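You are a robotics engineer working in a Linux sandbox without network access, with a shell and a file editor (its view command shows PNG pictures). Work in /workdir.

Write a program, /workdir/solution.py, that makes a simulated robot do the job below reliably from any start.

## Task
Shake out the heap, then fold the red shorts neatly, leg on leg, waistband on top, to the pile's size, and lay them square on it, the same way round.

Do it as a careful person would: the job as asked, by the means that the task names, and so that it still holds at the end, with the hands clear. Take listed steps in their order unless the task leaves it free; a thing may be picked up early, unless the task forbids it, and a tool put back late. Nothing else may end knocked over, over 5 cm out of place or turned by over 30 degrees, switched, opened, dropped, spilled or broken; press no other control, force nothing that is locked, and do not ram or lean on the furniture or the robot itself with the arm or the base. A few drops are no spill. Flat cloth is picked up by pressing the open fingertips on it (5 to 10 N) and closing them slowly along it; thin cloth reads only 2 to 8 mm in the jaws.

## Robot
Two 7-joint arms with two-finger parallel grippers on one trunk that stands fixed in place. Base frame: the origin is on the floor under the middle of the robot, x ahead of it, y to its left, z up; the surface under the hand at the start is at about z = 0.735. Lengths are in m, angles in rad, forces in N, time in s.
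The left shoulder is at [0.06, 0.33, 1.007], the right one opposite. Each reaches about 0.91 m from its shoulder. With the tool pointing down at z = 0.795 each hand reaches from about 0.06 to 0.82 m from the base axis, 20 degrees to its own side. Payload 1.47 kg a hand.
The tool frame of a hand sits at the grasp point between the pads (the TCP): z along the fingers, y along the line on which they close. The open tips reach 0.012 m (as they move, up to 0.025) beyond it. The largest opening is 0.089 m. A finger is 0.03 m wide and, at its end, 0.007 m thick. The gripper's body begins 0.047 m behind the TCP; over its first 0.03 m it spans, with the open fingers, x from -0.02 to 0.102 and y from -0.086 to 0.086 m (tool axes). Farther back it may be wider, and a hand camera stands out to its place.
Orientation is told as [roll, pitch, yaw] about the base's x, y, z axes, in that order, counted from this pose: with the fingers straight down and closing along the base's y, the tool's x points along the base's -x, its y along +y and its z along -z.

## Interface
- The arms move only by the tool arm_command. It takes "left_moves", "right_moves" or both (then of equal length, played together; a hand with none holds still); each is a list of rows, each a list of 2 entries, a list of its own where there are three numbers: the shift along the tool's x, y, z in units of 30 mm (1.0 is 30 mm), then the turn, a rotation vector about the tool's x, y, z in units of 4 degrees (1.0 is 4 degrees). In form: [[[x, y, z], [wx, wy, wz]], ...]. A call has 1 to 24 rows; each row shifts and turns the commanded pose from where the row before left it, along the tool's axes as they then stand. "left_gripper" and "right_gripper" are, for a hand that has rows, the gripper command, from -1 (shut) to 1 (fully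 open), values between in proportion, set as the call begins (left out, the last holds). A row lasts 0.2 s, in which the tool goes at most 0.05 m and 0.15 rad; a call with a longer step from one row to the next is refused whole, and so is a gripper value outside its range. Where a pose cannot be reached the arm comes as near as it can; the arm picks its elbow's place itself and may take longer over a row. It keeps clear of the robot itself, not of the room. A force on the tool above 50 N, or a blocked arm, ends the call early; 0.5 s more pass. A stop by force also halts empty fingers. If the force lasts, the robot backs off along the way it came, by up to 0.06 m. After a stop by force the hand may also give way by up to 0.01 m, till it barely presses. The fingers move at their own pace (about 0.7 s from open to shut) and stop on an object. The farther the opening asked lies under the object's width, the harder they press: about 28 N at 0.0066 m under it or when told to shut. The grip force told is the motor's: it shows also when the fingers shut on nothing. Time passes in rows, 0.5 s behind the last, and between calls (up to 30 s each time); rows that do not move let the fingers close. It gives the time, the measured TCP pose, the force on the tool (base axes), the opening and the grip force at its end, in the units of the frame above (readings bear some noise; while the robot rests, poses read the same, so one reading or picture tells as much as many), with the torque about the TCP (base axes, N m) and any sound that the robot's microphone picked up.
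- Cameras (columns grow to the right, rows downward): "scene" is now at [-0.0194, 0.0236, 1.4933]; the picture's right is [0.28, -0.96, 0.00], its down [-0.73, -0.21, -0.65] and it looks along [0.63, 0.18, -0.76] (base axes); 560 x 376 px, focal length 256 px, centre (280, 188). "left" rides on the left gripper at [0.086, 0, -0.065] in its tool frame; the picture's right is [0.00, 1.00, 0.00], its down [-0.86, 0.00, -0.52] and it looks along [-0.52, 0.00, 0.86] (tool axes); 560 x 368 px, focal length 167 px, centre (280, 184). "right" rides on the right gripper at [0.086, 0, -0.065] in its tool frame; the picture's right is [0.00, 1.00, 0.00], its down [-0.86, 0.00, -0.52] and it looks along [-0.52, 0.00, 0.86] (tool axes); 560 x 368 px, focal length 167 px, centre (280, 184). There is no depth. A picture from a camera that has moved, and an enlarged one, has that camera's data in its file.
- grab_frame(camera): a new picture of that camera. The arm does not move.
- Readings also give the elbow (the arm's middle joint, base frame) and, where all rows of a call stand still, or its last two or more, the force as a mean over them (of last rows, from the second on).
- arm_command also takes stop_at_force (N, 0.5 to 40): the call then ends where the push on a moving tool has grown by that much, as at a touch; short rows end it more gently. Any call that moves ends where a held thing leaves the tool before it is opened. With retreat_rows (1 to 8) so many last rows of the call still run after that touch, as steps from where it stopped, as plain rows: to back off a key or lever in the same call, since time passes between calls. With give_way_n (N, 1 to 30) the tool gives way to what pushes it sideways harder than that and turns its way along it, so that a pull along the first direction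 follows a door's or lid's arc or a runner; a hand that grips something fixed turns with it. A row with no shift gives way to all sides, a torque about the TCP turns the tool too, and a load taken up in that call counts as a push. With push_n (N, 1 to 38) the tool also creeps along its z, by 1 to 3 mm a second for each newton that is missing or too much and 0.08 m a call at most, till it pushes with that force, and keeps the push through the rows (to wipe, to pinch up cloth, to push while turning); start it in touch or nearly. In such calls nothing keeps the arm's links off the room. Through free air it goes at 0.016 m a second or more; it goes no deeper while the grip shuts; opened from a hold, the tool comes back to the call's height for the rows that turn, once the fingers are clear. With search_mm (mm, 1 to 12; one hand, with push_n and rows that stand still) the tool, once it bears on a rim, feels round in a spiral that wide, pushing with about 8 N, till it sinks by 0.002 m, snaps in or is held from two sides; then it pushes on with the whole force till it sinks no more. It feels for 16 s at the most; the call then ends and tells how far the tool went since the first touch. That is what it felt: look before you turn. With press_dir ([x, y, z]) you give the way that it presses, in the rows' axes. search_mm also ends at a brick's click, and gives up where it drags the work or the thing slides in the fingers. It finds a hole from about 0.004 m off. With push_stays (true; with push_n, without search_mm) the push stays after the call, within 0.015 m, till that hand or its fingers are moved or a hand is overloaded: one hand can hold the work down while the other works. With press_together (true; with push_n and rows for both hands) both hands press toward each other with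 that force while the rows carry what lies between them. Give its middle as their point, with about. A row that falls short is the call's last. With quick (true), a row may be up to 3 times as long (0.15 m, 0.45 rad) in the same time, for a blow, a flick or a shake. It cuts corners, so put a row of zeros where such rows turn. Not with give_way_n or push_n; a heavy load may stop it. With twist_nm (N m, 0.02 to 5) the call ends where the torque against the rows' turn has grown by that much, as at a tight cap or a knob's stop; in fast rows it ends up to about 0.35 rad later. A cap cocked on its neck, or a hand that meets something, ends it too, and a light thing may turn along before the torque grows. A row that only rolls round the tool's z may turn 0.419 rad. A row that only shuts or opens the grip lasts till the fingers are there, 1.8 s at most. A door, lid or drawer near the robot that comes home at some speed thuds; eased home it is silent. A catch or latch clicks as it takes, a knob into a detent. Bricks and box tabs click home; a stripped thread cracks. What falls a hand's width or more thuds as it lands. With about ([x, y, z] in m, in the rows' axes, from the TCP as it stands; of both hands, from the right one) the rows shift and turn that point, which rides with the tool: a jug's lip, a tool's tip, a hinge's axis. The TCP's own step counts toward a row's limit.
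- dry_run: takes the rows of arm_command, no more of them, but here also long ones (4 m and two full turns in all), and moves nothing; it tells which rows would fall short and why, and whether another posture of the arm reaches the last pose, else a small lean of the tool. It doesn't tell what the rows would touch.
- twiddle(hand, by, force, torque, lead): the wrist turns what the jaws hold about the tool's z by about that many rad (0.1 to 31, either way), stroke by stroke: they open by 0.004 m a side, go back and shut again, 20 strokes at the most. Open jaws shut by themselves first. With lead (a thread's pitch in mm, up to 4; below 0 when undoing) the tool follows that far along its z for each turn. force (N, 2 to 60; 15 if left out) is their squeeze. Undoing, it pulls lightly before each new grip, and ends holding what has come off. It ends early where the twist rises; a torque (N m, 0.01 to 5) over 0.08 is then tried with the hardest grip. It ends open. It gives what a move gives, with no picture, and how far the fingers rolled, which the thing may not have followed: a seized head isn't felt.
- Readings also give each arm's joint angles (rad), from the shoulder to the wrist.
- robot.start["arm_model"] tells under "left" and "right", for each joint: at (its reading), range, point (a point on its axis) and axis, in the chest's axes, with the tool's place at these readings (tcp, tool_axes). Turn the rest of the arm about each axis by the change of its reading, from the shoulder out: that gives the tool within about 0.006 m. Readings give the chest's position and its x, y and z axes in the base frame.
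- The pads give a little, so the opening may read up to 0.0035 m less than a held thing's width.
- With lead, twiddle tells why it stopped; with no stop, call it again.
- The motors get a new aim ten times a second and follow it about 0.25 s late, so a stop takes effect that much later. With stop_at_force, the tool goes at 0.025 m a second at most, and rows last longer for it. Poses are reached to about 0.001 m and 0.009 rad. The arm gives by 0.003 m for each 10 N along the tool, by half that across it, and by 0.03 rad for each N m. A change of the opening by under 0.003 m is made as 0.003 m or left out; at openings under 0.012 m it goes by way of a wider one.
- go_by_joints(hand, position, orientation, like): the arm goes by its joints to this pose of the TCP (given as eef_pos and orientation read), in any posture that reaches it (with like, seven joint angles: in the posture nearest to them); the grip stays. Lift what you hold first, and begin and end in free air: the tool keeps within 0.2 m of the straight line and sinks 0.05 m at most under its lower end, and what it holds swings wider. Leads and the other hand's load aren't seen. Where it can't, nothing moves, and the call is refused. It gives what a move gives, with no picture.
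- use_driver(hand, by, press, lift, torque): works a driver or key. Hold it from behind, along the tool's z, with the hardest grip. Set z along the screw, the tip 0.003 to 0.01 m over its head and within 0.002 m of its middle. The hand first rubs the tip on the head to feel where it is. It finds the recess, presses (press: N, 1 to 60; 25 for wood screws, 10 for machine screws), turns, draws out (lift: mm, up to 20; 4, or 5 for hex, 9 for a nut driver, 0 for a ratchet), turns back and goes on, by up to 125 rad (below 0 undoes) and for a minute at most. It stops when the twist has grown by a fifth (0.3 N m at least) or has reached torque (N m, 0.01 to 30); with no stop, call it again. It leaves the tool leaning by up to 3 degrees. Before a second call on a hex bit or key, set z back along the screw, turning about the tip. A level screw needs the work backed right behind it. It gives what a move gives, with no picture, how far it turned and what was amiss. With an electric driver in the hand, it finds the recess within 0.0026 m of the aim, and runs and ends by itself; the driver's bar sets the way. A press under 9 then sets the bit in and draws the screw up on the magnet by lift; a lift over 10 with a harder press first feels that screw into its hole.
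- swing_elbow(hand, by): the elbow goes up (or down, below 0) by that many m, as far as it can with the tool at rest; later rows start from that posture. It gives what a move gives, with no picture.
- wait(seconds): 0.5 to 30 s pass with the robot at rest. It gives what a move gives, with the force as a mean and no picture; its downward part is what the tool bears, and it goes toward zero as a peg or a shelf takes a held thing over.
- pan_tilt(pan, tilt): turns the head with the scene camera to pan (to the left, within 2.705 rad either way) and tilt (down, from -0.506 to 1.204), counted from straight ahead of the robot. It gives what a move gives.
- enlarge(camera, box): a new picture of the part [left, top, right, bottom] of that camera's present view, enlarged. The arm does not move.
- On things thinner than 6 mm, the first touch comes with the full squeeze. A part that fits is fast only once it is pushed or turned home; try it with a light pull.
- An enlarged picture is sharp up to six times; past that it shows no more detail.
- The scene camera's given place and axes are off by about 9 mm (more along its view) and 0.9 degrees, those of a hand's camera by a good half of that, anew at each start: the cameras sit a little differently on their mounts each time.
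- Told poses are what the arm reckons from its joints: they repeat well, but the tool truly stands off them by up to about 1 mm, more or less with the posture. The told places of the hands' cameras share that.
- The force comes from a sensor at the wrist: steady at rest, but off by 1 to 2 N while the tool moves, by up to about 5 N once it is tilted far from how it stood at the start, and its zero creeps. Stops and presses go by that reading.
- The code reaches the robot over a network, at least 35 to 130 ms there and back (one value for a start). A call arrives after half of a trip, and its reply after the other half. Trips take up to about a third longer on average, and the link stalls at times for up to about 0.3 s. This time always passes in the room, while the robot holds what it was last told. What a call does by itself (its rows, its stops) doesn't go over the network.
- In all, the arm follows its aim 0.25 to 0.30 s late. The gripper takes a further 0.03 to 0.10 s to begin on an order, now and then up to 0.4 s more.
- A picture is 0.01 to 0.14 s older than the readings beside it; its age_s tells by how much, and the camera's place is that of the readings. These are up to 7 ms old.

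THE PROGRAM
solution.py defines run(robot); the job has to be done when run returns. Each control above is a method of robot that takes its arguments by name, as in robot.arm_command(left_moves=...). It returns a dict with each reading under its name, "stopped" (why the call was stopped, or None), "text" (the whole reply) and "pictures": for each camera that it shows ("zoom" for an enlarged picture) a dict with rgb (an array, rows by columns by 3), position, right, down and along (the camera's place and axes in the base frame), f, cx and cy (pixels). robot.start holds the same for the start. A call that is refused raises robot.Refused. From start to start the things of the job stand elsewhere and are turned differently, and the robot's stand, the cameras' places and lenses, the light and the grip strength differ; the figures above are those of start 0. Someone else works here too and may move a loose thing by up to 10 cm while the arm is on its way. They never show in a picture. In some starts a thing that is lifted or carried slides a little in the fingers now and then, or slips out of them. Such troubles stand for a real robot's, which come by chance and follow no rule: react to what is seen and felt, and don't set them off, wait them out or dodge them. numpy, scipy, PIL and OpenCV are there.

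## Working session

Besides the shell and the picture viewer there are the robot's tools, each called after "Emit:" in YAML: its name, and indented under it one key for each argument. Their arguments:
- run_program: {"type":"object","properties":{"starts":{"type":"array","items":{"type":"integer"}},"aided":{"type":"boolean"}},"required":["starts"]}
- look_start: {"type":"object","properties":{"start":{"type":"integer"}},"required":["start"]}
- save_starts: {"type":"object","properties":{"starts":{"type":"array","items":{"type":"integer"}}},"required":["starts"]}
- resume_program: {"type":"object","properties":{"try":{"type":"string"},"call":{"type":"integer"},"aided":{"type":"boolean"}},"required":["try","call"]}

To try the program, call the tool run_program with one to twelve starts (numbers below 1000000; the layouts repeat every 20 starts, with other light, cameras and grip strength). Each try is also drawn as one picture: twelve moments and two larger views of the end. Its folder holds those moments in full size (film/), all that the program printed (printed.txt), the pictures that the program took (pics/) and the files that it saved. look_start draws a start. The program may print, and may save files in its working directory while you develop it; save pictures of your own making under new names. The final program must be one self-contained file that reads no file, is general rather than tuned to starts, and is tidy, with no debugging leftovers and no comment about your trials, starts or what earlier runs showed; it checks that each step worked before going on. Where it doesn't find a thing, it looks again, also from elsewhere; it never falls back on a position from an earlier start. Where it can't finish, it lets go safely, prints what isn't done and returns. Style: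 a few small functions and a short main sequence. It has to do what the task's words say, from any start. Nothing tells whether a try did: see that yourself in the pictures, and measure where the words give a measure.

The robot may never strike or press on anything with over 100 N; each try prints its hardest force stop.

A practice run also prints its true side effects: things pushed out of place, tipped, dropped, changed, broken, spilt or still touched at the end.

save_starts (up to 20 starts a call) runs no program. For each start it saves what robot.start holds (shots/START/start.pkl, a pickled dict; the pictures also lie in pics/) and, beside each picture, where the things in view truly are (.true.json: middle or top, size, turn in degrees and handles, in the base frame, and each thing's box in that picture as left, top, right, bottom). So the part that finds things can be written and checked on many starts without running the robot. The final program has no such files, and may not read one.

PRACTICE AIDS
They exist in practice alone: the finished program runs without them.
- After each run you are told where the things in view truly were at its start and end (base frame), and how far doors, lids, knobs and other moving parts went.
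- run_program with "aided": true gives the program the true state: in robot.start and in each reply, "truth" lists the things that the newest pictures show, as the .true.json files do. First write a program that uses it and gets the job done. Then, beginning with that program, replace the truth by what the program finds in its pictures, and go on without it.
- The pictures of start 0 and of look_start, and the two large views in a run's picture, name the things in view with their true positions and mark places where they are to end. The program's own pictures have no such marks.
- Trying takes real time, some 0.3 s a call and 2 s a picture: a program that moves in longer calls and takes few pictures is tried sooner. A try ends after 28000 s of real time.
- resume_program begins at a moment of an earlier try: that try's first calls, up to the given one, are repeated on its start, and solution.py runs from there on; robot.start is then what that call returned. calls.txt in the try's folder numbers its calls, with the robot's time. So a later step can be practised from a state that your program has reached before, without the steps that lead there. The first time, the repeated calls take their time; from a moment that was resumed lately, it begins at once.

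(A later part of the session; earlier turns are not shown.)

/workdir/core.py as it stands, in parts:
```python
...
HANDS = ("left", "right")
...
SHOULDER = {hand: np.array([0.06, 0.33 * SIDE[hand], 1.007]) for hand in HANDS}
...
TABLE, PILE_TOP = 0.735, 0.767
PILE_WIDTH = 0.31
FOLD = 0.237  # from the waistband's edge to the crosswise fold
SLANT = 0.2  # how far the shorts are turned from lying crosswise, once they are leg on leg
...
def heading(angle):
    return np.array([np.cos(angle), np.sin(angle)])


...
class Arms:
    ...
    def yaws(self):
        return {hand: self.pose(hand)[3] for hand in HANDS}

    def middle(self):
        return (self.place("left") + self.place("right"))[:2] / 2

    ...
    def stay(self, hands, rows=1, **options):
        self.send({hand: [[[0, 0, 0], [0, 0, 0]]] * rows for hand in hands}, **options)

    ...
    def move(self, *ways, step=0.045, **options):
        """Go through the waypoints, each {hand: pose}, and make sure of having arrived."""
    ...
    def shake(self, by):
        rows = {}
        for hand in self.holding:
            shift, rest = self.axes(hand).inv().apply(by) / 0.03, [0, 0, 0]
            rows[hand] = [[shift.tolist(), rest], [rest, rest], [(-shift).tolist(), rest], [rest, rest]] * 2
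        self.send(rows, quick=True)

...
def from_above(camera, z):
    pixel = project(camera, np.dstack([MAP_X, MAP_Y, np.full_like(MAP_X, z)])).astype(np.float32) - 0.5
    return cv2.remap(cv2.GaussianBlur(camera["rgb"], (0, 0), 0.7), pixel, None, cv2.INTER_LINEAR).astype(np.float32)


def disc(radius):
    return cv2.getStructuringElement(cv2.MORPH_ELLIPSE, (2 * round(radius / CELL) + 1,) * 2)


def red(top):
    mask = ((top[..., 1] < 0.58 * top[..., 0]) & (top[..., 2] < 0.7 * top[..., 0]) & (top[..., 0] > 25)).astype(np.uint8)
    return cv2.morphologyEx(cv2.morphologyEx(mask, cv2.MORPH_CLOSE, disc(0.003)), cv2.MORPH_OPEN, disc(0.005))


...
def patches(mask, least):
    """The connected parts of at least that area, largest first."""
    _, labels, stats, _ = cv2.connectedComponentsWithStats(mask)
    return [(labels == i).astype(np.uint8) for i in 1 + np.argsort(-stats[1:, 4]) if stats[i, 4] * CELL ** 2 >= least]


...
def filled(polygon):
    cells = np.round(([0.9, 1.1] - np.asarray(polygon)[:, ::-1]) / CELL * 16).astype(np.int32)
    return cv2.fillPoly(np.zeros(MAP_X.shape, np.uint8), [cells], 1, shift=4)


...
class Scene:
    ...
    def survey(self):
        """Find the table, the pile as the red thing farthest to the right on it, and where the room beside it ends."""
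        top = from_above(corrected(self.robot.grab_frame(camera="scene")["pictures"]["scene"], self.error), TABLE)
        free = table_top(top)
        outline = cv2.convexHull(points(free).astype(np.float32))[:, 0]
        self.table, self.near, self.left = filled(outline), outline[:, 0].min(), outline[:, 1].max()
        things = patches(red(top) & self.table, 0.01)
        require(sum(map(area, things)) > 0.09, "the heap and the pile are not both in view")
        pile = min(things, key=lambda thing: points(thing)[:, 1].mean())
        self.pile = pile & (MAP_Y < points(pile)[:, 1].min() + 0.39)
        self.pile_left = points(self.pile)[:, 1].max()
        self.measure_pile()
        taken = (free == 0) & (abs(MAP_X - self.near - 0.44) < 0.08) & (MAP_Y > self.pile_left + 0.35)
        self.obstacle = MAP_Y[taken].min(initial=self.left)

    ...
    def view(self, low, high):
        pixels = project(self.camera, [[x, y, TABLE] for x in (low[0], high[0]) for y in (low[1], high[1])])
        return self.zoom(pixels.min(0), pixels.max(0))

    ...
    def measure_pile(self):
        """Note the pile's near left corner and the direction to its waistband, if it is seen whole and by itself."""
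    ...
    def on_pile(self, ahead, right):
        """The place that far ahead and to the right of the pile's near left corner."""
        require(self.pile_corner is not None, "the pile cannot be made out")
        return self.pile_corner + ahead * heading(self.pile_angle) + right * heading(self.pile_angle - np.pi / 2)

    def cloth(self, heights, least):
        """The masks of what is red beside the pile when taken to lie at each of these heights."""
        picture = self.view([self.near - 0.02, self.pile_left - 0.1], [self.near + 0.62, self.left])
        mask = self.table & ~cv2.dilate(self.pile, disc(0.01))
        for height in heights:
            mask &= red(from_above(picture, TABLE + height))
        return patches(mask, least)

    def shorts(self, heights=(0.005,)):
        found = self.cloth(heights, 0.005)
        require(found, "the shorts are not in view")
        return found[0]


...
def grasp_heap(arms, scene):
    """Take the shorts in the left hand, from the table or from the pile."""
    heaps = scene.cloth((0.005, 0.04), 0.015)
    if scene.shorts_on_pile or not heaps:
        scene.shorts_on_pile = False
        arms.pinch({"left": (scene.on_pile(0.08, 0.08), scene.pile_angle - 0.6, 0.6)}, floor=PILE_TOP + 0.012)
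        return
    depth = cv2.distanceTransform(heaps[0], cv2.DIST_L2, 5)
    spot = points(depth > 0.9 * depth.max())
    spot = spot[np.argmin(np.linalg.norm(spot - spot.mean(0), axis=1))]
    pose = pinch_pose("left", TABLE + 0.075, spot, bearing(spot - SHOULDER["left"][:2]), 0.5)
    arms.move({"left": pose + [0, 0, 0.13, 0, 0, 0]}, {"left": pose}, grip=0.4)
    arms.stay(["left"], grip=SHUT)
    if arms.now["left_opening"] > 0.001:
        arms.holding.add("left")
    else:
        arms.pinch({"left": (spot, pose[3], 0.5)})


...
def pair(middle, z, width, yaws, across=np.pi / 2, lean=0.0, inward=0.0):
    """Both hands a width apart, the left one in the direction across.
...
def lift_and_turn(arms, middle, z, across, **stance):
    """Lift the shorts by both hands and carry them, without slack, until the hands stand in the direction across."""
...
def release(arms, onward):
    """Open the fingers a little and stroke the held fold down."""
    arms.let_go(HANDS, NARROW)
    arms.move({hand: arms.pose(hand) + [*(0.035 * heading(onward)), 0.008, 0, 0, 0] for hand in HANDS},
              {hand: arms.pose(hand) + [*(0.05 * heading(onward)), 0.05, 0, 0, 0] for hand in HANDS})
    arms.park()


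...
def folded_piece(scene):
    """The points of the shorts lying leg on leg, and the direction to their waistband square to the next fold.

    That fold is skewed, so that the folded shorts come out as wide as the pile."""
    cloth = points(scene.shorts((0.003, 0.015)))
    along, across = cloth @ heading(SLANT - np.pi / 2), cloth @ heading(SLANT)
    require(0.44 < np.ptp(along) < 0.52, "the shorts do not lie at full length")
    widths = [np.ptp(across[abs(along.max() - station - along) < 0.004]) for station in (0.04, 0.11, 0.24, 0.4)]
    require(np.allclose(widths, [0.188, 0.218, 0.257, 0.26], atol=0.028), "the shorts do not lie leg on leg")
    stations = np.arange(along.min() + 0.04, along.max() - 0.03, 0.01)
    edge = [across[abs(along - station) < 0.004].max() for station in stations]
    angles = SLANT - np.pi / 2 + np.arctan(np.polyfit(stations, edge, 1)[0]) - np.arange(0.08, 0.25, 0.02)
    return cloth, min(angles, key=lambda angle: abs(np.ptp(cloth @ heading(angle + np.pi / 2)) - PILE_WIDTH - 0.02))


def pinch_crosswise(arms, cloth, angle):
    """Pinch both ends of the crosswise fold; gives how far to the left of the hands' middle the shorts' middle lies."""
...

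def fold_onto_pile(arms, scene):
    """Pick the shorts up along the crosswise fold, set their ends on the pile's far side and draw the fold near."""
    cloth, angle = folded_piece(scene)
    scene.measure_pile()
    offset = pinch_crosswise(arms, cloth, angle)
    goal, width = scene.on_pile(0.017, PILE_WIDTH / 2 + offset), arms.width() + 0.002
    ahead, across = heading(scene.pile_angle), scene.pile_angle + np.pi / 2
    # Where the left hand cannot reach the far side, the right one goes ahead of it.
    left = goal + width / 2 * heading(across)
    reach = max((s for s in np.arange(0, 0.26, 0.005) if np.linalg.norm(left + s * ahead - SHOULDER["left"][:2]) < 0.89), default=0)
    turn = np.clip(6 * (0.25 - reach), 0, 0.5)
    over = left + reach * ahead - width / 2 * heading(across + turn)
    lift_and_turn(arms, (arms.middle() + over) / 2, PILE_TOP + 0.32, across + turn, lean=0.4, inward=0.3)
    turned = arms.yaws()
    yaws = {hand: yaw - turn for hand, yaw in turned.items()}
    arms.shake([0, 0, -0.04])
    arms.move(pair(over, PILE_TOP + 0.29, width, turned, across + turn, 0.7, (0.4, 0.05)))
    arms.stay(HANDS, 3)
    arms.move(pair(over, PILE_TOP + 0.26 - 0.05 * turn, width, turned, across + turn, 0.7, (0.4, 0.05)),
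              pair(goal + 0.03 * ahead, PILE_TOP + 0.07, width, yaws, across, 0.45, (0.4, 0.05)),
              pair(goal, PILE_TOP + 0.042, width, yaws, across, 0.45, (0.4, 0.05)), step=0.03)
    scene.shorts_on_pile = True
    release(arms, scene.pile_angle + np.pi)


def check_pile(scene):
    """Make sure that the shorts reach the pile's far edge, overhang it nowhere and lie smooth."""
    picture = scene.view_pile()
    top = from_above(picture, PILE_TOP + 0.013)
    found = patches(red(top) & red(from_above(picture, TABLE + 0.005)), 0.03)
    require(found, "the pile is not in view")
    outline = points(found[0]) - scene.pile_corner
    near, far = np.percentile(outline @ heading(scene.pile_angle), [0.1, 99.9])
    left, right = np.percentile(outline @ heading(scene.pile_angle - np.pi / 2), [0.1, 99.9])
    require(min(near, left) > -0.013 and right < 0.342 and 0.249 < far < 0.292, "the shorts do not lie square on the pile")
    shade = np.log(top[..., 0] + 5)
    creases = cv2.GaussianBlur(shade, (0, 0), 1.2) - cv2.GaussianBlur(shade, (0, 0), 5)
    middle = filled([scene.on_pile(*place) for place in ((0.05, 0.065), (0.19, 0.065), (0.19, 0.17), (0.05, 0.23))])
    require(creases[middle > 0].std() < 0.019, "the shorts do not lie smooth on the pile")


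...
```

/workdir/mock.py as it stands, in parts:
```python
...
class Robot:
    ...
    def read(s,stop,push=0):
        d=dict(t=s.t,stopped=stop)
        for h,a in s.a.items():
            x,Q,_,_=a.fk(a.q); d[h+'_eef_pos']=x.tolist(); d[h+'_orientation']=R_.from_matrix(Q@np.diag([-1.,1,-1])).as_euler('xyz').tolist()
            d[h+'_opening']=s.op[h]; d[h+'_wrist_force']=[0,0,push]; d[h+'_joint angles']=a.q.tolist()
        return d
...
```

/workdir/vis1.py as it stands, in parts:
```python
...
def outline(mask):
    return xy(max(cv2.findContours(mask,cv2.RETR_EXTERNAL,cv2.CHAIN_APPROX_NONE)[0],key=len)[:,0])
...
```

View /workdir/view/a.png

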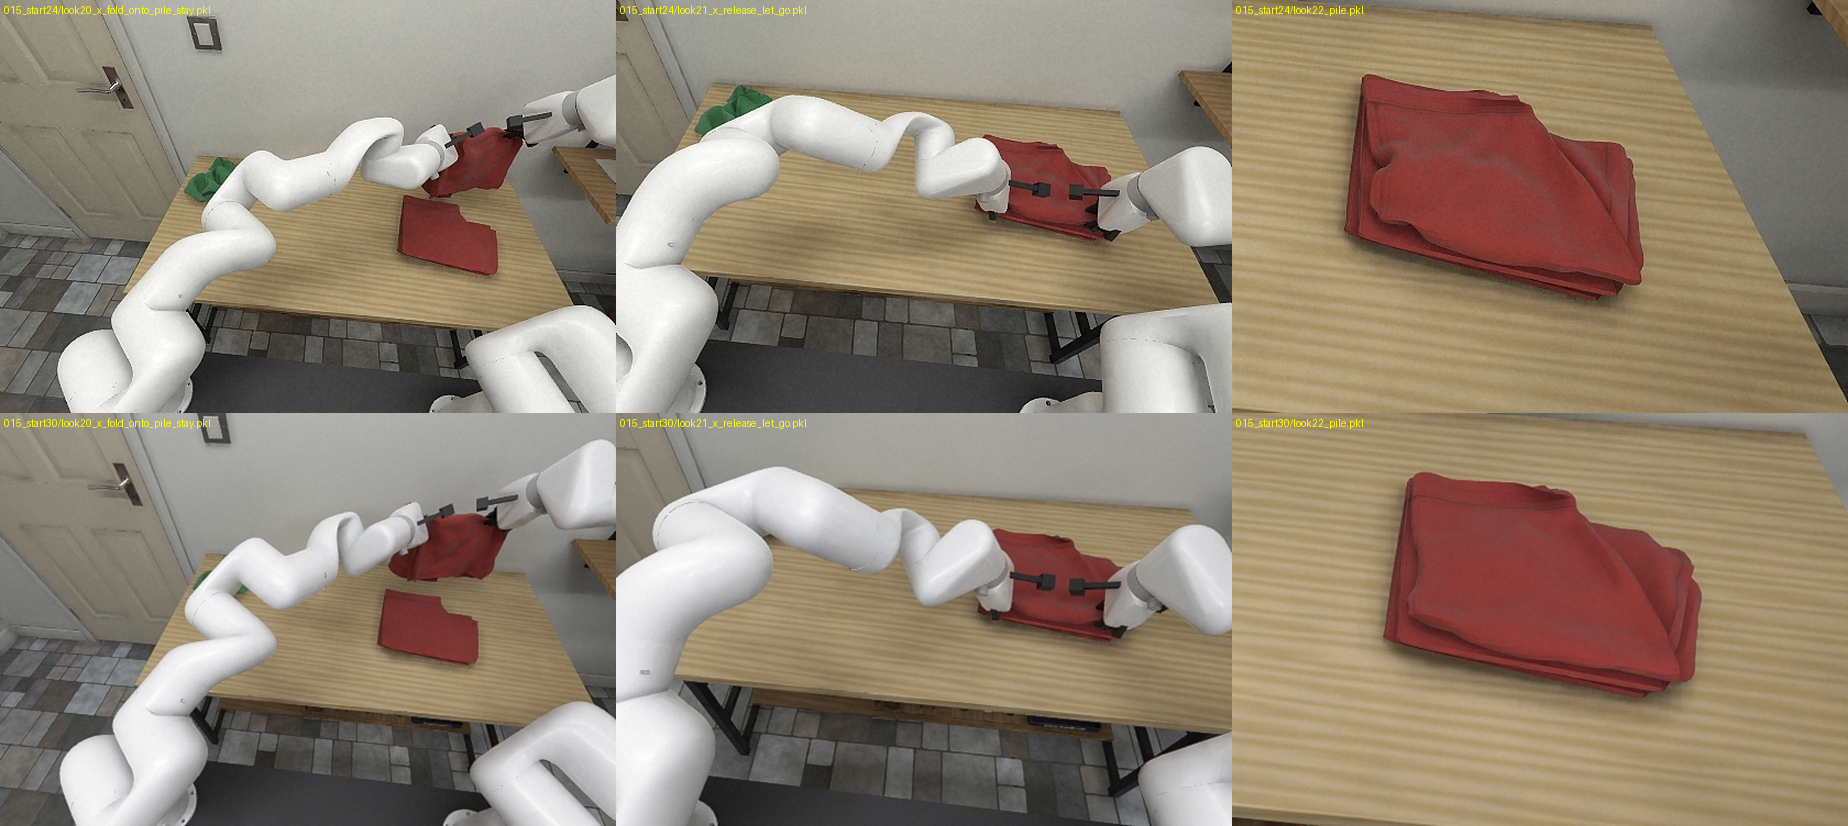

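```bash
cd /workdir && python3 - <<'E'
s=open('core.py').read()
def rep(a,b):
    global s
    assert s.count(a)==1,(s.count(a),a); s=s.replace(a,b)
def cut(a,b,new):
    global s
    i=s.index(a); j=s.index(b,i) if b else len(s); s=s[:i]+new+s[j:]
rep("PILE_WIDTH = 0.31\n","PILE_WIDTH = 0.314\n")
rep("FOLD = 0.237 ","FOLD = 0.243 ")
rep("- PILE_WIDTH - 0.02))","- PILE_WIDTH - 0.009))")
rep("self.table, self.near, self.left = filled(outline), outline[:, 0].min(), outline[:, 1].max()",
    "self.table, (self.near, self.right), self.left = filled(outline), outline.min(0), outline[:, 1].max()")
cut('    def cloth(self, heights, least):','    def shorts(','''    def cloth(self, heights, least):
        """The masks of what is red when taken to lie at each of these heights: left of the pile, or else anywhere."""
        for right in (self.pile_left - 0.1, self.right):
            picture = self.view([self.near - 0.02, right], [self.near + 0.62, self.left])
            mask = self.table & ~cv2.dilate(self.pile, disc(0.01))
            for height in heights:
                mask &= red(from_above(picture, TABLE + height))
            found = patches(mask, least)
            if found:
                return found
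        return []

''')
rep('''    heaps = scene.cloth((0.005, 0.04), 0.015)
    if scene.shorts_on_pile or not heaps:
''','''    heaps = [] if scene.shorts_on_pile else scene.cloth((0.005, 0.04), 0.015)
    if not heaps:
''')
cut('def fold_onto_pile(arms, scene):','def check_pile(','''def far_stance(goal, width, angle):
    """The hands' middle over the pile's far side, and their turn: where the left one falls short, the right one leads."""
    left = goal + width / 2 * heading(angle + np.pi / 2)
    steps = np.arange(0, 0.27, 0.005)
    reach = steps[np.linalg.norm(left + np.outer(steps, heading(angle)) - SHOULDER["left"][:2], axis=1) < 0.897].max(initial=0)
    turn = np.clip(7.5 * (0.258 - reach), 0, 0.62)
    return left + reach * heading(angle) - width / 2 * heading(angle + turn + np.pi / 2), turn


def fold_onto_pile(arms, scene):
    """Pick the shorts up along the crosswise fold, set their ends on the pile's far side and draw the fold near."""
    cloth, angle = folded_piece(scene)
    scene.measure_pile()
    offset = pinch_crosswise(arms, cloth, angle)
    goal, width = scene.on_pile(0.014, PILE_WIDTH / 2 + offset), arms.width() + 0.002
    far, turn = far_stance(goal, width, scene.pile_angle)
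    across, inward = scene.pile_angle + np.pi / 2, (0.4, 0.05)
    lift_and_turn(arms, (arms.middle() + far) / 2, PILE_TOP + 0.32, across + turn, lean=0.4, inward=0.3)
    turned = arms.yaws()
    square = {hand: yaw - turn for hand, yaw in turned.items()}
    arms.shake([0, 0, -0.04])
    arms.move(pair(far, PILE_TOP + 0.295, width, turned, across + turn, 0.7, inward))
    arms.stay(HANDS, 3)
    arms.move(pair(far, PILE_TOP + 0.265 - 0.05 * turn, width, turned, across + turn, 0.7, inward),
              pair(goal + 0.03 * heading(scene.pile_angle), PILE_TOP + 0.07, width, square, across, 0.45, inward),
              pair(goal, PILE_TOP + 0.042, width, square, across, 0.45, inward), step=0.03)
    scene.shorts_on_pile = True
    release(arms, scene.pile_angle + np.pi)


''')
rep("right < 0.342 and 0.249 < far < 0.292","right < 0.336 and 0.255 < far < 0.287")
open('core.py','w').write(s)
E
python3 mock.py 2>&1 | cut -c1-330 | grep -v "^7 BAD 1[5-8]" | grep BAD; python3 mock.py 4 | tail -8 | cut -c1-330; sed -n 1,215p core.py
```

```text
2 BAD 226.0 fold_onto_pile {'err': 0.0, 'arm': 0.027, 'body': 0.098, 'low': 0.091, 'wall': 0.244, 'dq': 0.214} l[0.32, -0.03, 0.81, -1.3, 0.29, -0.11] q[1.0, 0.1, -0.0, 2.5, -0.6, 0.3, 0.2] r[0.34, -0.26, 0.81, 1.59, 0.02, -0.0] q[0.3, -0.3, -0.0, 2.9, -0.0, 0.5, -1.3]
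2 BAD 227.8 fold_onto_pile/release {'err': 0.0, 'arm': 0.026, 'body': 0.098, 'low': 0.099, 'wall': 0.493, 'dq': 0.213} l[0.27, -0.04, 0.86, -1.3, 0.29, -0.11] q[1.1, -0.1, 0.0, 2.6, -0.5, 0.5, 0.2] r[0.29, -0.26, 0.86, 1.59, -0.07, -0.06] q[0.3, -0.6, 0.0, 2.9, -0.0, 0.9, -1.3]
2 BAD 233.2 fold_onto_pile/release/park {'err': 0.0, 'arm': 0.028, 'body': 0.117, 'low': 0.162, 'wall': 0.367, 'dq': 0.159} l[0.4, 0.63, 1.02, 0.0, -0.0, 0.0] q[-0.6, -0.1, -0.1, 2.0, -0.0, 1.2, -0.7] r[0.4, -0.63, 1.02, -0.0, -0.0, -0.0] q[-0.7, -0.1, -0.0, 2.0, -0.0, 1.2, -0.7]
12 BAD 230.0 fold_onto_pile {'err': 0.008, 'arm': 0.051, 'body': 0.149, 'low': 0.076, 'wall': 0.166, 'dq': 0.181} l[0.44, -0.29, 0.81, -1.26, 0.56, -0.22] q[1.2, 0.8, -0.2, 1.5, -0.7, 0.5, 0.4] r[0.51, -0.5, 0.81, 1.85, 0.39, 0.21] q[-0.6, 0.2, 0.2, 2.4, 0.8, 0.4, -3.0]
12 BAD 231.8 fold_onto_pile/release {'err': 0.015, 'arm': 0.054, 'body': 0.107, 'low': 0.084, 'wall': 0.43, 'dq': 0.142} l[0.39, -0.3, 0.86, -1.26, 0.56, -0.22] q[1.3, 0.7, -0.1, 1.5, -0.7, 0.6, 0.4] r[0.47, -0.51, 0.86, 1.84, 0.39, 0.21] q[-0.7, -0.0, 0.1, 2.5, 0.7, 0.6, -3.0]
13 BAD 230.6 fold_onto_pile/release {'err': 0.011, 'arm': 0.055, 'body': 0.084, 'low': 0.084, 'wall': 0.457, 'dq': 0.155} l[0.35, -0.27, 0.86, -1.25, 0.56, -0.21] q[1.3, 0.6, -0.1, 1.7, -0.8, 0.6, 0.6] r[0.43, -0.48, 0.86, 1.89, 0.33, 0.23] q[-0.5, -0.1, -0.0, 2.6, 0.7, 0.6, -2.9]
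4     228.4 fold_onto_pile {'err': 0.0, 'arm': 0.053, 'body': 0.341, 'low': 0.289, 'wall': 0.106, 'dq': 0.23} l[0.68, -0.31, 1.06, -1.15, 1.13, -0.74] q[0.9, 1.1, -0.3, 0.7, -0.9, 0.1, 0.7] r[0.78, -0.51, 1.06, 1.99, 0.6, 0.33] q[-0.4, 0.6, 0.1, 1.1, 0.6, 1.0, -2.6]
4     229.6 fold_onto_pile/stay {'err': 0.0, 'arm': 0.122, 'body': 0.349, 'low': 0.289, 'wall': 0.106, 'dq': 0.033} l[0.68, -0.31, 1.06, -1.15, 1.13, -0.74] q[0.9, 1.1, -0.3, 0.6, -1.0, 0.1, 0.7] r[0.78, -0.51, 1.06, 1.99, 0.6, 0.33] q[-0.4, 0.6, 0.1, 1.1, 0.6, 1.0, -2.6]
4     235.0 fold_onto_pile {'err': 0.0, 'arm': 0.042, 'body': 0.216, 'low': 0.09, 'wall': 0.106, 'dq': 0.198} l[0.53, -0.28, 0.82, -1.77, 0.38, -0.47] q[0.9, 0.9, 0.0, 1.4, -0.2, 0.3, -0.7] r[0.49, -0.5, 0.82, 1.37, 0.33, 0.03] q[-0.4, 0.1, 0.0, 2.5, 0.5, 0.3, -2.2]
4     235.8 fold_onto_pile {'err': 0.0, 'arm': 0.055, 'body': 0.209, 'low': 0.076, 'wall': 0.359, 'dq': 0.063} l[0.51, -0.28, 0.81, -1.77, 0.38, -0.47] q[0.9, 0.9, 0.0, 1.5, -0.2, 0.2, -0.7] r[0.48, -0.5, 0.81, 1.37, 0.3, 0.04] q[-0.4, 0.1, 0.0, 2.5, 0.5, 0.3, -2.3]
4     236.6 fold_onto_pile/release/let_go/stay {'err': 0.0, 'arm': 0.055, 'body': 0.209, 'low': 0.076, 'wall': 0.359, 'dq': 0.018} l[0.51, -0.28, 0.81, -1.77, 0.38, -0.47] q[0.9, 0.9, 0.0, 1.5, -0.1, 0.2, -0.7] r[0.48, -0.5, 0.81, 1.37, 0.3, 0.04] q[-0.4, 0.1, 0.0, 2.5, 0.5, 0.3, -2.3]
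4     237.6 fold_onto_pile/release {'err': 0.0, 'arm': 0.055, 'body': 0.168, 'low': 0.084, 'wall': 0.394, 'dq': 0.174} l[0.46, -0.27, 0.86, -1.77, 0.38, -0.47] q[1.0, 0.7, -0.1, 1.7, -0.1, 0.2, -0.6] r[0.43, -0.49, 0.86, 1.37, 0.3, 0.04] q[-0.4, -0.2, -0.0, 2.7, 0.4, 0.4, -2.2]
4     242.6 fold_onto_pile/release/park {'err': 0.0, 'arm': 0.055, 'body': 0.18, 'low': 0.167, 'wall': 0.408, 'dq': 0.158} l[0.4, 0.63, 1.02, 0.0, -0.0, 0.0] q[-0.6, -0.1, -0.1, 2.0, -0.0, 1.2, -0.7] r[0.4, -0.63, 1.02, -0.0, -0.0, -0.0] q[-0.7, -0.1, -0.0, 2.0, 0.0, 1.2, -0.7]
4 done 243
"""Shake out the red shorts, fold them leg on leg and crosswise, and lay them on their pile."""
import contextlib
import itertools

import cv2
import numpy as np
from scipy.optimize import least_squares
from scipy.spatial.transform import Rotation

HANDS = ("left", "right")
SIDE = {"left": 1, "right": -1}
SHOULDER = {hand: np.array([0.06, 0.33 * SIDE[hand], 1.007]) for hand in HANDS}
UPRIGHT = [-0.6, -0.3, 0.0, 2.2, 0.0, 1.3, -0.7]  # joint angles with the elbow up and the arm untwisted
WIDE, OPEN, NARROW, SHUT = 1.0, 0.3, -0.3, -1.0  # gripper commands
TABLE, PILE_TOP = 0.735, 0.767
PILE_WIDTH = 0.314
FOLD = 0.243  # from the waistband's edge to the crosswise fold
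SLANT = 0.2  # how far the shorts are turned from lying crosswise, once they are leg on leg
ATTEMPTS, PATIENCE = 10, 1200  # no new attempt is begun after so many, or after so many seconds


class Setback(Exception):
    """A step did not work out."""


def require(condition, otherwise):
    if not condition:
        raise Setback(otherwise)


def heading(angle):
    return np.array([np.cos(angle), np.sin(angle)])


def bearing(vector):
    return np.arctan2(vector[1], vector[0])


def wrap(angle, middle=0.0):
    return (angle - middle + np.pi) % (2 * np.pi) - np.pi + middle


# Arms. A pose is [x, y, z, yaw, lean along x, lean along y]; at yaw 0 the hand's camera is on the far side.

def attitude(pose):
    return Rotation.from_rotvec([pose[5], -pose[4], 0]) * Rotation.from_euler("xz", [np.pi, pose[3]])


def overreach(hand, poses, shortest, longest):
    """How far the wrist would lie outside the shell round the shoulder that it can reach."""
    tilt = np.linalg.norm(poses[:, 4:], axis=1, keepdims=True)
    axis = np.hstack([poses[:, 4:] * np.sinc(tilt / np.pi), -np.cos(tilt)])
    wrist = poses[:, :3] - 0.247 * axis - SHOULDER[hand]
    along = (wrist * axis).sum(1)
    span = np.hypot(along, np.linalg.norm(np.cross(wrist, axis), axis=1) - 0.076)
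    return np.maximum(span - longest, shortest - span).clip(0)


LEANS = np.array([[0, 0, 0, 0, a, b] for a in np.arange(-60, 61) for b in np.arange(-60, 61)]) * 0.03


def within_reach(hand, pose):
    """The pose, leaned by as little as brings it within reach."""
    poses, shell = pose + LEANS, (0.21, 0.63) if pose[2] < TABLE + 0.16 else (0.28, 0.61)
    return poses[np.argmin(np.linalg.norm(LEANS, axis=1) + 60 * overreach(hand, poses, *shell))]


def eased(hand, pose):
    """The pose, pointing no farther from the shoulder than leaves the wrist bent."""
    out, height = pose[:2] - SHOULDER[hand][:2], pose[2] - TABLE
    most = max(0.07 + 2.2 * height, 1.1 * np.linalg.norm(out) + 1.3 * height - 0.33)
    excess = max(0, pose[4:] @ heading(bearing(out)) - most)
    return pose - [0, 0, 0, 0, *(excess * heading(bearing(out)))]


def pinch_pose(hand, z, spot, yaw, slack, lean=0.0):
    """A pose with both fingertips level at spot, turned from yaw by at most slack."""
    lean = eased(hand, np.array([*spot, z, yaw, *(lean * heading(yaw))]))[4:] @ heading(yaw)
    turn, tilt = (a.ravel() for a in np.meshgrid(np.linspace(-slack, slack, 21), np.arange(-0.45, 0.86, 0.05)))
    poses = np.array([[*spot, z, yaw + a, *(b * heading(yaw + a))] for a, b in zip(turn, tilt)])
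    miss = overreach(hand, poses, 0.215, 0.628) + (abs(poses[:, 3] - bearing(spot - SHOULDER[hand][:2])) > 2.8)
    best = np.argmin(abs(turn) + 0.8 * abs(tilt - lean) + 100 * miss)
    require(miss[best] < 0.008, "the cloth lies out of reach")
    return poses[best]


class Arms:
    def __init__(self, robot):
        self.robot, self.now, self.holding = robot, robot.start, set()

    def place(self, hand):
        return np.array(self.now[hand + "_eef_pos"])

    def axes(self, hand):
        return Rotation.from_euler("xyz", self.now[hand + "_orientation"]) * Rotation.from_euler("y", np.pi)

    def pose(self, hand):
        place, finger = self.place(hand), self.axes(hand).apply([0, 0, 1])
        lean = np.arccos(np.clip(-finger[2], -1, 1)) * heading(bearing(finger))
        yaw = bearing((Rotation.from_rotvec([-lean[1], lean[0], 0]) * self.axes(hand)).apply([1, 0, 0]))
        wound = bearing(place - SHOULDER[hand]) + SIDE[hand] * self.now[hand + "_joint angles"][6]
        return np.array([*place, wrap(yaw, wound), *lean])

    def raised(self, hand, by):
        return self.pose(hand) + [0, 0, by, 0, 0, 0]

    def twist(self, hand):
        """How far the upper arm is rolled away from carrying the elbow upright."""
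        return abs(self.now[hand + "_joint angles"][2])

    def yaws(self):
        return {hand: self.pose(hand)[3] for hand in HANDS}

    def middle(self):
        return (self.place("left") + self.place("right"))[:2] / 2

    def width(self):
        return np.linalg.norm(self.place("left") - self.place("right"))

    def send(self, rows, grip=None, **options):
        """One call with these rows for each hand; notes any cloth that has left the fingers."""
        for hand in rows:
            options[hand + "_moves"] = rows[hand]
            if grip is not None:
                options[hand + "_gripper"] = float(grip)
        self.now = self.robot.arm_command(**options)
        lost = {hand for hand in self.holding if self.now[hand + "_opening"] < 0.001}
        self.holding -= lost
        require(not lost, "the cloth slipped from the fingers")

    def stay(self, hands, rows=1, **options):
        self.send({hand: [[[0, 0, 0], [0, 0, 0]]] * rows for hand in hands}, **options)

    def trace(self, ways, step):
        """Poses for each hand, one a row, along straight lines through the waypoints."""
        hands = list(ways[0])
        goal = np.array([self.pose(hand) for hand in hands])
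        path = [goal]
        for way in ways:
            start, goal = goal, np.array([way[hand] for hand in hands], float)
            for coarse in between(start, goal, step, 0.12):
                leaned = np.array([within_reach(hand, pose) for hand, pose in zip(hands, coarse)])
                path += between(path[-1], leaned, 0.048, 0.145)
        return {hand: [poses[i] for poses in path[1:]] for i, hand in enumerate(hands)}

    def rows(self, hand, poses):
        place, axes, rows = self.place(hand), self.axes(hand), []
        for pose in poses:
            shift, turn = axes.inv().apply(pose[:3] - place), (axes.inv() * attitude(pose)).as_rotvec()
            shift *= min(1, 0.0495 / max(np.linalg.norm(shift), 1e-9))
            turn *= min(1, 0.149 / max(np.linalg.norm(turn), 1e-9))
            rows.append([(shift / 0.03).tolist(), (turn / np.radians(4)).tolist()])
            place, axes = place + axes.apply(shift), axes * Rotation.from_rotvec(turn)
        return rows

    def move(self, *ways, step=0.045, **options):
        """Go through the waypoints, each {hand: pose}, and make sure of having arrived."""
        path = self.trace(ways, step)
        for first in range(0, len(next(iter(path.values()))), 24):
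            part = {hand: poses[first:first + 24] for hand, poses in path.items()}
            self.send({hand: self.rows(hand, poses) for hand, poses in part.items()}, **options)
            if "stop_at_force" in options and self.now["stopped"]:
                return
            require(all(np.linalg.norm(self.place(hand) - poses[-1][:3]) < 0.03 for hand, poses in part.items()),
                    "an arm did not get through")

    def shake(self, by):
        rows = {}
        for hand in self.holding:
            shift, rest = self.axes(hand).inv().apply(by) / 0.03, [0, 0, 0]
            rows[hand] = [[shift.tolist(), rest], [rest, rest], [(-shift).tolist(), rest], [rest, rest]] * 2
        self.send(rows, quick=True)

    def gather(self, spots, opening, closing, floor=TABLE, hover=0.1, force=7):
        """Press the open fingertips on the cloth and close them along it; spots: {hand: (place, yaw, slack)}."""
        self.park([hand for hand in spots if self.twist(hand) > 1.4])
        poses = {hand: pinch_pose(hand, floor + 0.024, *spot) for hand, spot in spots.items()}
        above = {hand: pose + [0, 0, hover, 0, 0, 0] for hand, pose in poses.items()}
        near = {hand: pose - [*attitude(pose).apply([0, 0, 0.011]), 0, 0, 0] for hand, pose in poses.items()}
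        self.move({hand: self.raised(hand, max(0, above[hand][2] - self.place(hand)[2])) for hand in poses},
                  above, near, grip=opening)
        for _ in range(3):
            self.stay(poses, 6, push_n=force)
            if all(self.now[hand + "_wrist_force"][2] > force / 2 for hand in poses):
                break
        for grip in np.linspace(opening, closing, 1 + int(np.ceil((opening - closing) / 0.7)))[1:]:
            self.stay(poses, grip=grip, push_n=force)

    def pinch(self, spots, opening=OPEN, **options):
        self.gather(spots, opening, SHUT, **options)
        self.holding |= {hand for hand in spots if self.now[hand + "_opening"] > 0.001}
        require(self.holding >= set(spots), "the fingers missed the cloth")

    def let_go(self, hands, opening=OPEN):
        self.holding -= set(hands)
        self.stay(hands, grip=opening)

    def park(self, hands=HANDS):
        """Take empty hands up and out of the head camera's view, and untwist their arms."""
        if hands:
            self.move({hand: self.raised(hand, max(0, 0.9 - self.place(hand)[2])) for hand in hands},
                      {hand: [0.4, 0.63 * SIDE[hand], 1.02, 0, 0, 0] for hand in hands}, grip=OPEN)
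        for hand in hands:
            if self.twist(hand) > 0.9:
                with contextlib.suppress(self.robot.Refused):
                    self.now = self.robot.go_by_joints(hand=hand, position=self.now[hand + "_eef_pos"],
                                                       orientation=self.now[hand + "_orientation"], like=UPRIGHT)


def between(start, goal, step, turn):
    """Even steps from start to goal, for several poses at once."""
    change = goal - start
    turning = abs(change[:, 3]) + np.linalg.norm(change[:, 4:], axis=1)
    count = int(np.ceil(max(np.linalg.norm(change[:, :3], axis=1).max() / step, turning.max() / turn) - 1e-6))
    return [start + change * (k + 1) / max(count, 1) for k in range(max(count, 1))]
```

```bash
cd /workdir && sed -n '398,$p' core.py; awk '{ if (length($0)>120) n++ } END {print n, NR}' core.py
```

```text
                mask &= red(from_above(picture, TABLE + height))
            found = patches(mask, least)
            if found:
                return found
        return []

    def shorts(self, heights=(0.005,)):
        found = self.cloth(heights, 0.005)
        require(found, "the shorts are not in view")
        return found[0]


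# The job.

def grasp_heap(arms, scene):
    """Take the shorts in the left hand, from the table or from the pile."""
    heaps = [] if scene.shorts_on_pile else scene.cloth((0.005, 0.04), 0.015)
    if not heaps:
        scene.shorts_on_pile = False
        arms.pinch({"left": (scene.on_pile(0.08, 0.08), scene.pile_angle - 0.6, 0.6)}, floor=PILE_TOP + 0.012)
        return
    depth = cv2.distanceTransform(heaps[0], cv2.DIST_L2, 5)
    spot = points(depth > 0.9 * depth.max())
    spot = spot[np.argmin(np.linalg.norm(spot - spot.mean(0), axis=1))]
    pose = pinch_pose("left", TABLE + 0.075, spot, bearing(spot - SHOULDER["left"][:2]), 0.5)
    arms.move({"left": pose + [0, 0, 0.13, 0, 0, 0]}, {"left": pose}, grip=0.4)
    arms.stay(["left"], grip=SHUT)
    if arms.now["left_opening"] > 0.001:
        arms.holding.add("left")
    else:
        arms.pinch({"left": (spot, pose[3], 0.5)})


def drag_out(arms, scene):
    """Let the shorts hang from the left hand, shake them and draw them out along the table; gives their far tip."""
    x, end = max(scene.near + 0.19, 0.42), min(scene.left - 0.05, scene.pile_left + 0.72)
    arms.move({"left": arms.raised("left", 0.15)}, {"left": [x, end - 0.64, 1.4, 0, 0.5, -0.6]})
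    arms.shake([0, 0, -0.07])
    arms.move({"left": [x, end - 0.61, 1.36, 0, 0.4, -0.6]}, {"left": [x, end, TABLE + 0.05, 0, 0, -0.3]})
    scene.measure_pile()
    return corner(scene.shorts(), -np.pi / 2)


def pair(middle, z, width, yaws, across=np.pi / 2, lean=0.0, inward=0.0):
    """Both hands a width apart, the left one in the direction across.

    The fingers point ahead by lean and toward each other by inward."""
    poses = {}
    for hand, inward in zip(HANDS, np.broadcast_to(inward, 2)):
        out = SIDE[hand] * heading(across)
        tilt = lean * heading(across - np.pi / 2) - inward * out
        poses[hand] = eased(hand, np.array([*(middle + width / 2 * out), z, yaws[hand], *tilt]))
    return poses


def shake_taut(arms, force):
    """Draw the held edge taut and shake the shorts; gives the hands' distance."""
    arms.move({hand: arms.pose(hand) + [0, 0.16 * SIDE[hand], 0, 0, 0, 0] for hand in HANDS}, stop_at_force=force)
    require(arms.now["stopped"], "the cloth does not come taut")
    width = arms.width()
    arms.shake([0, 0, -0.07])
    return width


def spread(arms, scene):
    """Shake the shorts between both hands and lay them out toward the robot, unless they hang by a side seam."""
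    yaws, by_waist = arms.yaws(), arms.width() < 0.4
    arms.move({hand: arms.raised(hand, 0.1) for hand in HANDS},
              pair([scene.near + 0.29, scene.lane], TABLE + 0.53, max(arms.width() - 0.015, 0.16), yaws, lean=0.9, inward=0.5))
    width = shake_taut(arms, 5 if by_waist else 4)
    if 0.42 < width < 0.545:
        return False
    y, z = max(scene.pile_left + 0.21, min(scene.lane - 0.02, 0.21)), TABLE + 0.04
    if width > 0.42:
        width, y, z = max(0.55, width - 0.12), scene.lane, TABLE + 0.055
    arms.move(pair([min(scene.near + 0.52, 0.79), min(y, scene.lane - 0.02)], TABLE + 0.48, width, yaws, lean=1.0, inward=0.5),
              pair([max(scene.near + 0.05, 0.275), y], z, width, yaws, inward=0.5))
    return True


def draw_near(arms, scene, cloth):
    """Draw the shorts toward the robot until their far end is within reach; gives their mask."""
    by = min(points(cloth)[:, 0].max() - 0.72, arms.middle()[0] - 0.28)
    if by < 0.02:
        return cloth
    arms.move({hand: eased(hand, arms.pose(hand) - [by, 0, 0, 0, 0, 0]) for hand in HANDS})
    return scene.shorts()


def centre_seam(arms, cloth):
    """Both ends of the centre seam, if the shorts lie open with their waistband between the hands."""
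    middle = arms.middle()
    band, gap = points(cloth & around(middle, 0.07)), points(around(middle + [0.31, 0], 0.09) > cloth)
    if arms.width() > 0.42 or area(cloth) < 0.135 or min(len(band), len(gap)) < 100:
        return None
    waist = np.array([np.percentile(band[:, 0], 1), arms.place("right")[1] + 0.172])
    crotch = gap[gap[:, 0] < gap[:, 0].min() + 0.008].mean(0)
    return (waist, crotch) if abs(crotch - waist - [0.245, 0]).max() < 0.04 else None


def pinch_far_corners(arms, cloth):
    """Change over to the two far corners, if there are two."""
    tips = {hand: corner(cloth, 0.6 * SIDE[hand])[0] for hand in HANDS}
    edge = tips["left"] - tips["right"]
    if min(tip[0] for tip in tips.values()) < arms.middle()[0] + 0.24 or np.linalg.norm(edge) < 0.3:
        return False
    arms.let_go(HANDS)
    across = bearing(edge)
    arms.pinch({hand: (tips[hand] + 0.018 * heading(across + np.pi / 2) - SIDE[hand] * 0.014 * heading(across),
                       across - np.pi * (hand == "left"), 1.2) for hand in HANDS})
    return True


def pinch_tip(arms, hand, tip, inward):
    if hand in arms.holding:
        arms.let_go([hand])
    arms.pinch({hand: (tip + 0.018 * heading(inward), wrap(2 * inward + np.pi) / 2, 1.57)})


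def shake_out(arms, scene):
    """Regrasp trailing tips until the shorts lie open, held by the waistband; gives their mask and centre seam."""
    if not arms.holding:
        grasp_heap(arms, scene)
    swapped = None
    for lay in range(16):
        if "right" not in arms.holding:
            tip, inward = drag_out(arms, scene)
            long = np.linalg.norm(tip - arms.place("left")[:2]) > 0.56
            pinch_tip(arms, "right" if lay and long else "left", tip, inward)
            continue
        if spread(arms, scene):
            cloth = scene.shorts()
            seam = centre_seam(arms, cloth)
            if seam:
                return cloth, *seam
            cloth = draw_near(arms, scene, cloth)
            if pinch_far_corners(arms, cloth):
                continue
            tip, inward = corner(cloth, 0)
            if tip[0] < arms.middle()[0] + 0.33 or arms.width() < 0.5:
                pinch_tip(arms, "left", tip, inward)
            elif swapped != lay - 1:
                pinch_tip(arms, min(HANDS, key=lambda hand: abs(arms.place(hand)[1] - tip[1])), tip, inward)
                swapped = lay
                continue
        arms.let_go(["right"])
        arms.park(["right"])
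    raise Setback("the shorts stay tangled")


def leg_gap(cloth, crotch, seam):
    """The middle and the width of the gap between the legs, from the crotch to a little short of the hems."""
    ahead, left = heading(seam), heading(seam + np.pi / 2)
    along, across = (points(cloth) - crotch) @ ahead, (points(cloth) - crotch) @ left
    middle, stations = 0.0, []
    for station in np.arange(0.01, 0.22, 0.005):
        row = np.sort(across[(abs(along - station) < 0.003) & (abs(across - middle) < 0.085)])
        if len(row) < 2 or row[0] > middle - 0.02 or row[-1] < middle + 0.02:
            break
        widths, middles = np.diff(row), (row[1:] + row[:-1]) / 2
        best = np.argmax(widths * (abs(middles - middle) < 0.02 + widths / 2))
        middle = middles[best] if widths[best] > 0.01 else middle
        stations.append((crotch + station * ahead + middle * left, widths[best]))
    require(len(stations) > 20, "the legs do not lie side by side")
    return stations[:-6]


def pinch_inner_hems(arms, scene, cloth, crotch, seam):
    """Draw the legs together with the left hand, step by step, until it can pinch both hems at once."""
    arms.let_go(["left"])
    for _ in range(4):
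        gap = leg_gap(cloth, crotch, seam)
        if gap[-1][1] < 0.05:
            arms.pinch({"left": (gap[-1][0], seam, 0.15)}, min(WIDE, OPEN + gap[-1][1] / 0.045))
            return
        spot, width = ([gap[0]] + [station for station in gap if station[1] < 0.064])[-1]
        closing = WIDE - min(width, 0.064) / 0.045
        arms.gather({"left": (spot, seam, 0.15)}, WIDE, closing)
        arms.move({"left": arms.raised("left", 0.015)})
        arms.move({"left": arms.raised("left", 0.04)}, {"left": arms.raised("left", 0.15) + [*(gap[-1][0] - spot), 0, 0, 0, 0]},
                  grip=min(WIDE, closing + 0.2))
        cloth = scene.shorts()
    raise Setback("the legs do not come together")


def pinch_in_line(arms, spot, yaw, lean, **options):
    """With the left hand holding the far end of a fold, pinch its near end with the right one."""
    arms.move({"left": arms.raised("left", 0.012) + [0, 0.01, 0, 0, 0, -0.65], "right": arms.raised("right", 0.04)})
    arms.pinch({"right": (spot, yaw, 0.3, lean)}, hover=0.045, **options)


def lift_and_turn(arms, middle, z, across, **stance):
    """Lift the shorts by both hands and carry them, without slack, until the hands stand in the direction across."""
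    start, width = bearing(arms.place("left") - arms.place("right")), arms.width() - 0.004
    first = {"left": arms.raised("left", 0.02), "right": eased("right", arms.raised("right", 0.03) + [0, -0.01, 0, 0, 0, 0.4])}
    ways = [first]
    for share in (0.25, 0.5, 0.75, 1):
        turn = share * (across - start)
        way = pair(arms.middle() + share * (middle - arms.middle()), z - (z - TABLE) * (1 - share) ** 2.5, width,
                   {hand: first[hand][3] + turn for hand in HANDS}, start + turn, **stance)
        ways.append({hand: np.array([*way[hand][:4], *(first[hand] + share ** 2 * (way[hand] - first[hand]))[4:]]) for hand in HANDS})
    arms.move(*ways, step=0.04)


def release(arms, onward):
    """Open the fingers a little and stroke the held fold down."""
    arms.let_go(HANDS, NARROW)
    arms.move({hand: arms.pose(hand) + [*(0.035 * heading(onward)), 0.008, 0, 0, 0] for hand in HANDS},
              {hand: arms.pose(hand) + [*(0.05 * heading(onward)), 0.05, 0, 0, 0] for hand in HANDS})
    arms.park()


def fold_leg_on_leg(arms, scene, cloth, waist, crotch):
    """Lift the shorts along their middle, so that the halves fall together, and lay them down, waistband to the right."""
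    seam = bearing(crotch - waist)
    pinch_inner_hems(arms, scene, cloth, crotch, seam)
    arms.let_go(["right"])
    band = points(scene.shorts() & around(waist, 0.06)) - waist
    band = band[abs(band @ heading(seam + np.pi / 2)) < 0.03] @ heading(seam)
    require(len(band) > 50, "the waistband is not in view")
    pinch_in_line(arms, waist + (np.percentile(band, 1) + 0.06) * heading(seam), seam, 0.05, opening=WIDE, force=10)
    across = np.pi / 2 + SLANT
    end = np.array([min(0.66, scene.near + 0.39), scene.pile_left + 0.115 + arms.width() / 2])
    lift_and_turn(arms, end - 0.24 * heading(SLANT), TABLE + 0.39, across, inward=0.15)
    width, yaws = shake_taut(arms, 4), arms.yaws()
    arms.move(pair(end - min(0.4, end[0] - 0.25) * heading(SLANT), TABLE + 0.32, width, yaws, across, -0.5, 0.15),
              pair(end, TABLE + 0.036, width, yaws, across, inward=0.1))
    release(arms, SLANT)


def folded_piece(scene):
    """The points of the shorts lying leg on leg, and the direction to their waistband square to the next fold.

    That fold is skewed, so that the folded shorts come out as wide as the pile."""
    cloth = points(scene.shorts((0.003, 0.015)))
    along, across = cloth @ heading(SLANT - np.pi / 2), cloth @ heading(SLANT)
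    require(0.44 < np.ptp(along) < 0.52, "the shorts do not lie at full length")
    widths = [np.ptp(across[abs(along.max() - station - along) < 0.004]) for station in (0.04, 0.11, 0.24, 0.4)]
    require(np.allclose(widths, [0.188, 0.218, 0.257, 0.26], atol=0.028), "the shorts do not lie leg on leg")
    stations = np.arange(along.min() + 0.04, along.max() - 0.03, 0.01)
    edge = [across[abs(along - station) < 0.004].max() for station in stations]
    angles = SLANT - np.pi / 2 + np.arctan(np.polyfit(stations, edge, 1)[0]) - np.arange(0.08, 0.25, 0.02)
    return cloth, min(angles, key=lambda angle: abs(np.ptp(cloth @ heading(angle + np.pi / 2)) - PILE_WIDTH - 0.009))


def pinch_crosswise(arms, cloth, angle):
    """Pinch both ends of the crosswise fold; gives how far to the left of the hands' middle the shorts' middle lies."""
    ahead, left = heading(angle), heading(angle + np.pi / 2)
    fold = np.percentile(cloth @ ahead, 99) - FOLD
    edge = cloth[abs(cloth @ ahead - fold) < 0.01] @ left
    options = dict(opening=0.4, floor=TABLE + 0.006, force=10)
    arms.pinch({"left": (fold * ahead + (edge.max() - 0.022) * left, angle - np.pi / 2, 0.5, 0.2)}, **options)
    pinch_in_line(arms, fold * ahead + (edge.min() + 0.027) * left, angle + np.pi / 2, 0.15, **options)
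    return (np.max(cloth @ left) + np.min(cloth @ left)) / 2 - arms.middle() @ left


def far_stance(goal, width, angle):
    """The hands' middle over the pile's far side, and their turn: where the left one falls short, the right one leads."""
    left = goal + width / 2 * heading(angle + np.pi / 2)
    steps = np.arange(0, 0.27, 0.005)
    reach = steps[np.linalg.norm(left + np.outer(steps, heading(angle)) - SHOULDER["left"][:2], axis=1) < 0.897].max(initial=0)
    turn = np.clip(7.5 * (0.258 - reach), 0, 0.62)
    return left + reach * heading(angle) - width / 2 * heading(angle + turn + np.pi / 2), turn


def fold_onto_pile(arms, scene):
    """Pick the shorts up along the crosswise fold, set their ends on the pile's far side and draw the fold near."""
    cloth, angle = folded_piece(scene)
    scene.measure_pile()
    offset = pinch_crosswise(arms, cloth, angle)
    goal, width = scene.on_pile(0.014, PILE_WIDTH / 2 + offset), arms.width() + 0.002
    far, turn = far_stance(goal, width, scene.pile_angle)
    across, inward = scene.pile_angle + np.pi / 2, (0.4, 0.05)
    lift_and_turn(arms, (arms.middle() + far) / 2, PILE_TOP + 0.32, across + turn, lean=0.4, inward=0.3)
    turned = arms.yaws()
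    square = {hand: yaw - turn for hand, yaw in turned.items()}
    arms.shake([0, 0, -0.04])
    arms.move(pair(far, PILE_TOP + 0.295, width, turned, across + turn, 0.7, inward))
    arms.stay(HANDS, 3)
    arms.move(pair(far, PILE_TOP + 0.265 - 0.05 * turn, width, turned, across + turn, 0.7, inward),
              pair(goal + 0.03 * heading(scene.pile_angle), PILE_TOP + 0.07, width, square, across, 0.45, inward),
              pair(goal, PILE_TOP + 0.042, width, square, across, 0.45, inward), step=0.03)
    scene.shorts_on_pile = True
    release(arms, scene.pile_angle + np.pi)


def check_pile(scene):
    """Make sure that the shorts reach the pile's far edge, overhang it nowhere and lie smooth."""
    picture = scene.view_pile()
    top = from_above(picture, PILE_TOP + 0.013)
    found = patches(red(top) & red(from_above(picture, TABLE + 0.005)), 0.03)
    require(found, "the pile is not in view")
    outline = points(found[0]) - scene.pile_corner
    near, far = np.percentile(outline @ heading(scene.pile_angle), [0.1, 99.9])
    left, right = np.percentile(outline @ heading(scene.pile_angle - np.pi / 2), [0.1, 99.9])
    require(min(near, left) > -0.013 and right < 0.336 and 0.255 < far < 0.287, "the shorts do not lie square on the pile")
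    shade = np.log(top[..., 0] + 5)
    creases = cv2.GaussianBlur(shade, (0, 0), 1.2) - cv2.GaussianBlur(shade, (0, 0), 5)
    middle = filled([scene.on_pile(*place) for place in ((0.05, 0.065), (0.19, 0.065), (0.19, 0.17), (0.05, 0.23))])
    require(creases[middle > 0].std() < 0.019, "the shorts do not lie smooth on the pile")


def put_down(arms, scene, hands):
    """Set down on the free part of the table what these hands alone hold, and park every empty hand."""
    arms.let_go([hand for hand in HANDS if hand not in arms.holding or hand == "right" and len(arms.holding) == 2])
    arms.park([hand for hand in HANDS if hand not in arms.holding])
    for hand in arms.holding & set(hands):
        spot = [scene.near + 0.25, scene.pile_left + 0.22]
        arms.move({hand: arms.raised(hand, max(0, 1.0 - arms.place(hand)[2]))}, {hand: [*spot, 1.35, 0, 0, 0]},
                  {hand: [*spot, TABLE + 0.1, 0, 0, 0]})
        arms.let_go([hand])
        arms.park([hand])


def look_round(robot, arms):
    for pan, tilt in ((0.1, 0.9), (-0.1, 0.85), (0.3, 0.85)):
        with contextlib.suppress(Setback, robot.Refused):
            return Scene(robot, arms, pan, tilt)
    return None


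def run(robot):
    arms = Arms(robot)
    scene = look_round(robot, arms)
    if scene is None:
        print("Nothing is done: the heap and the pile cannot be found.")
        return
    for attempt in range(ATTEMPTS):
        try:
            if attempt:
                put_down(arms, scene, ["right"])
            fold_leg_on_leg(arms, scene, *shake_out(arms, scene))
            fold_onto_pile(arms, scene)
            check_pile(scene)
            return
        except (Setback, robot.Refused) as setback:
            print("Setback:", setback)
        if arms.now["t"] > PATIENCE:
            break
    with contextlib.suppress(Setback, robot.Refused):
        put_down(arms, scene, HANDS)
    arms.let_go(HANDS)
    print("Not done: the shorts do not lie neatly folded on their pile.")
11 740
```

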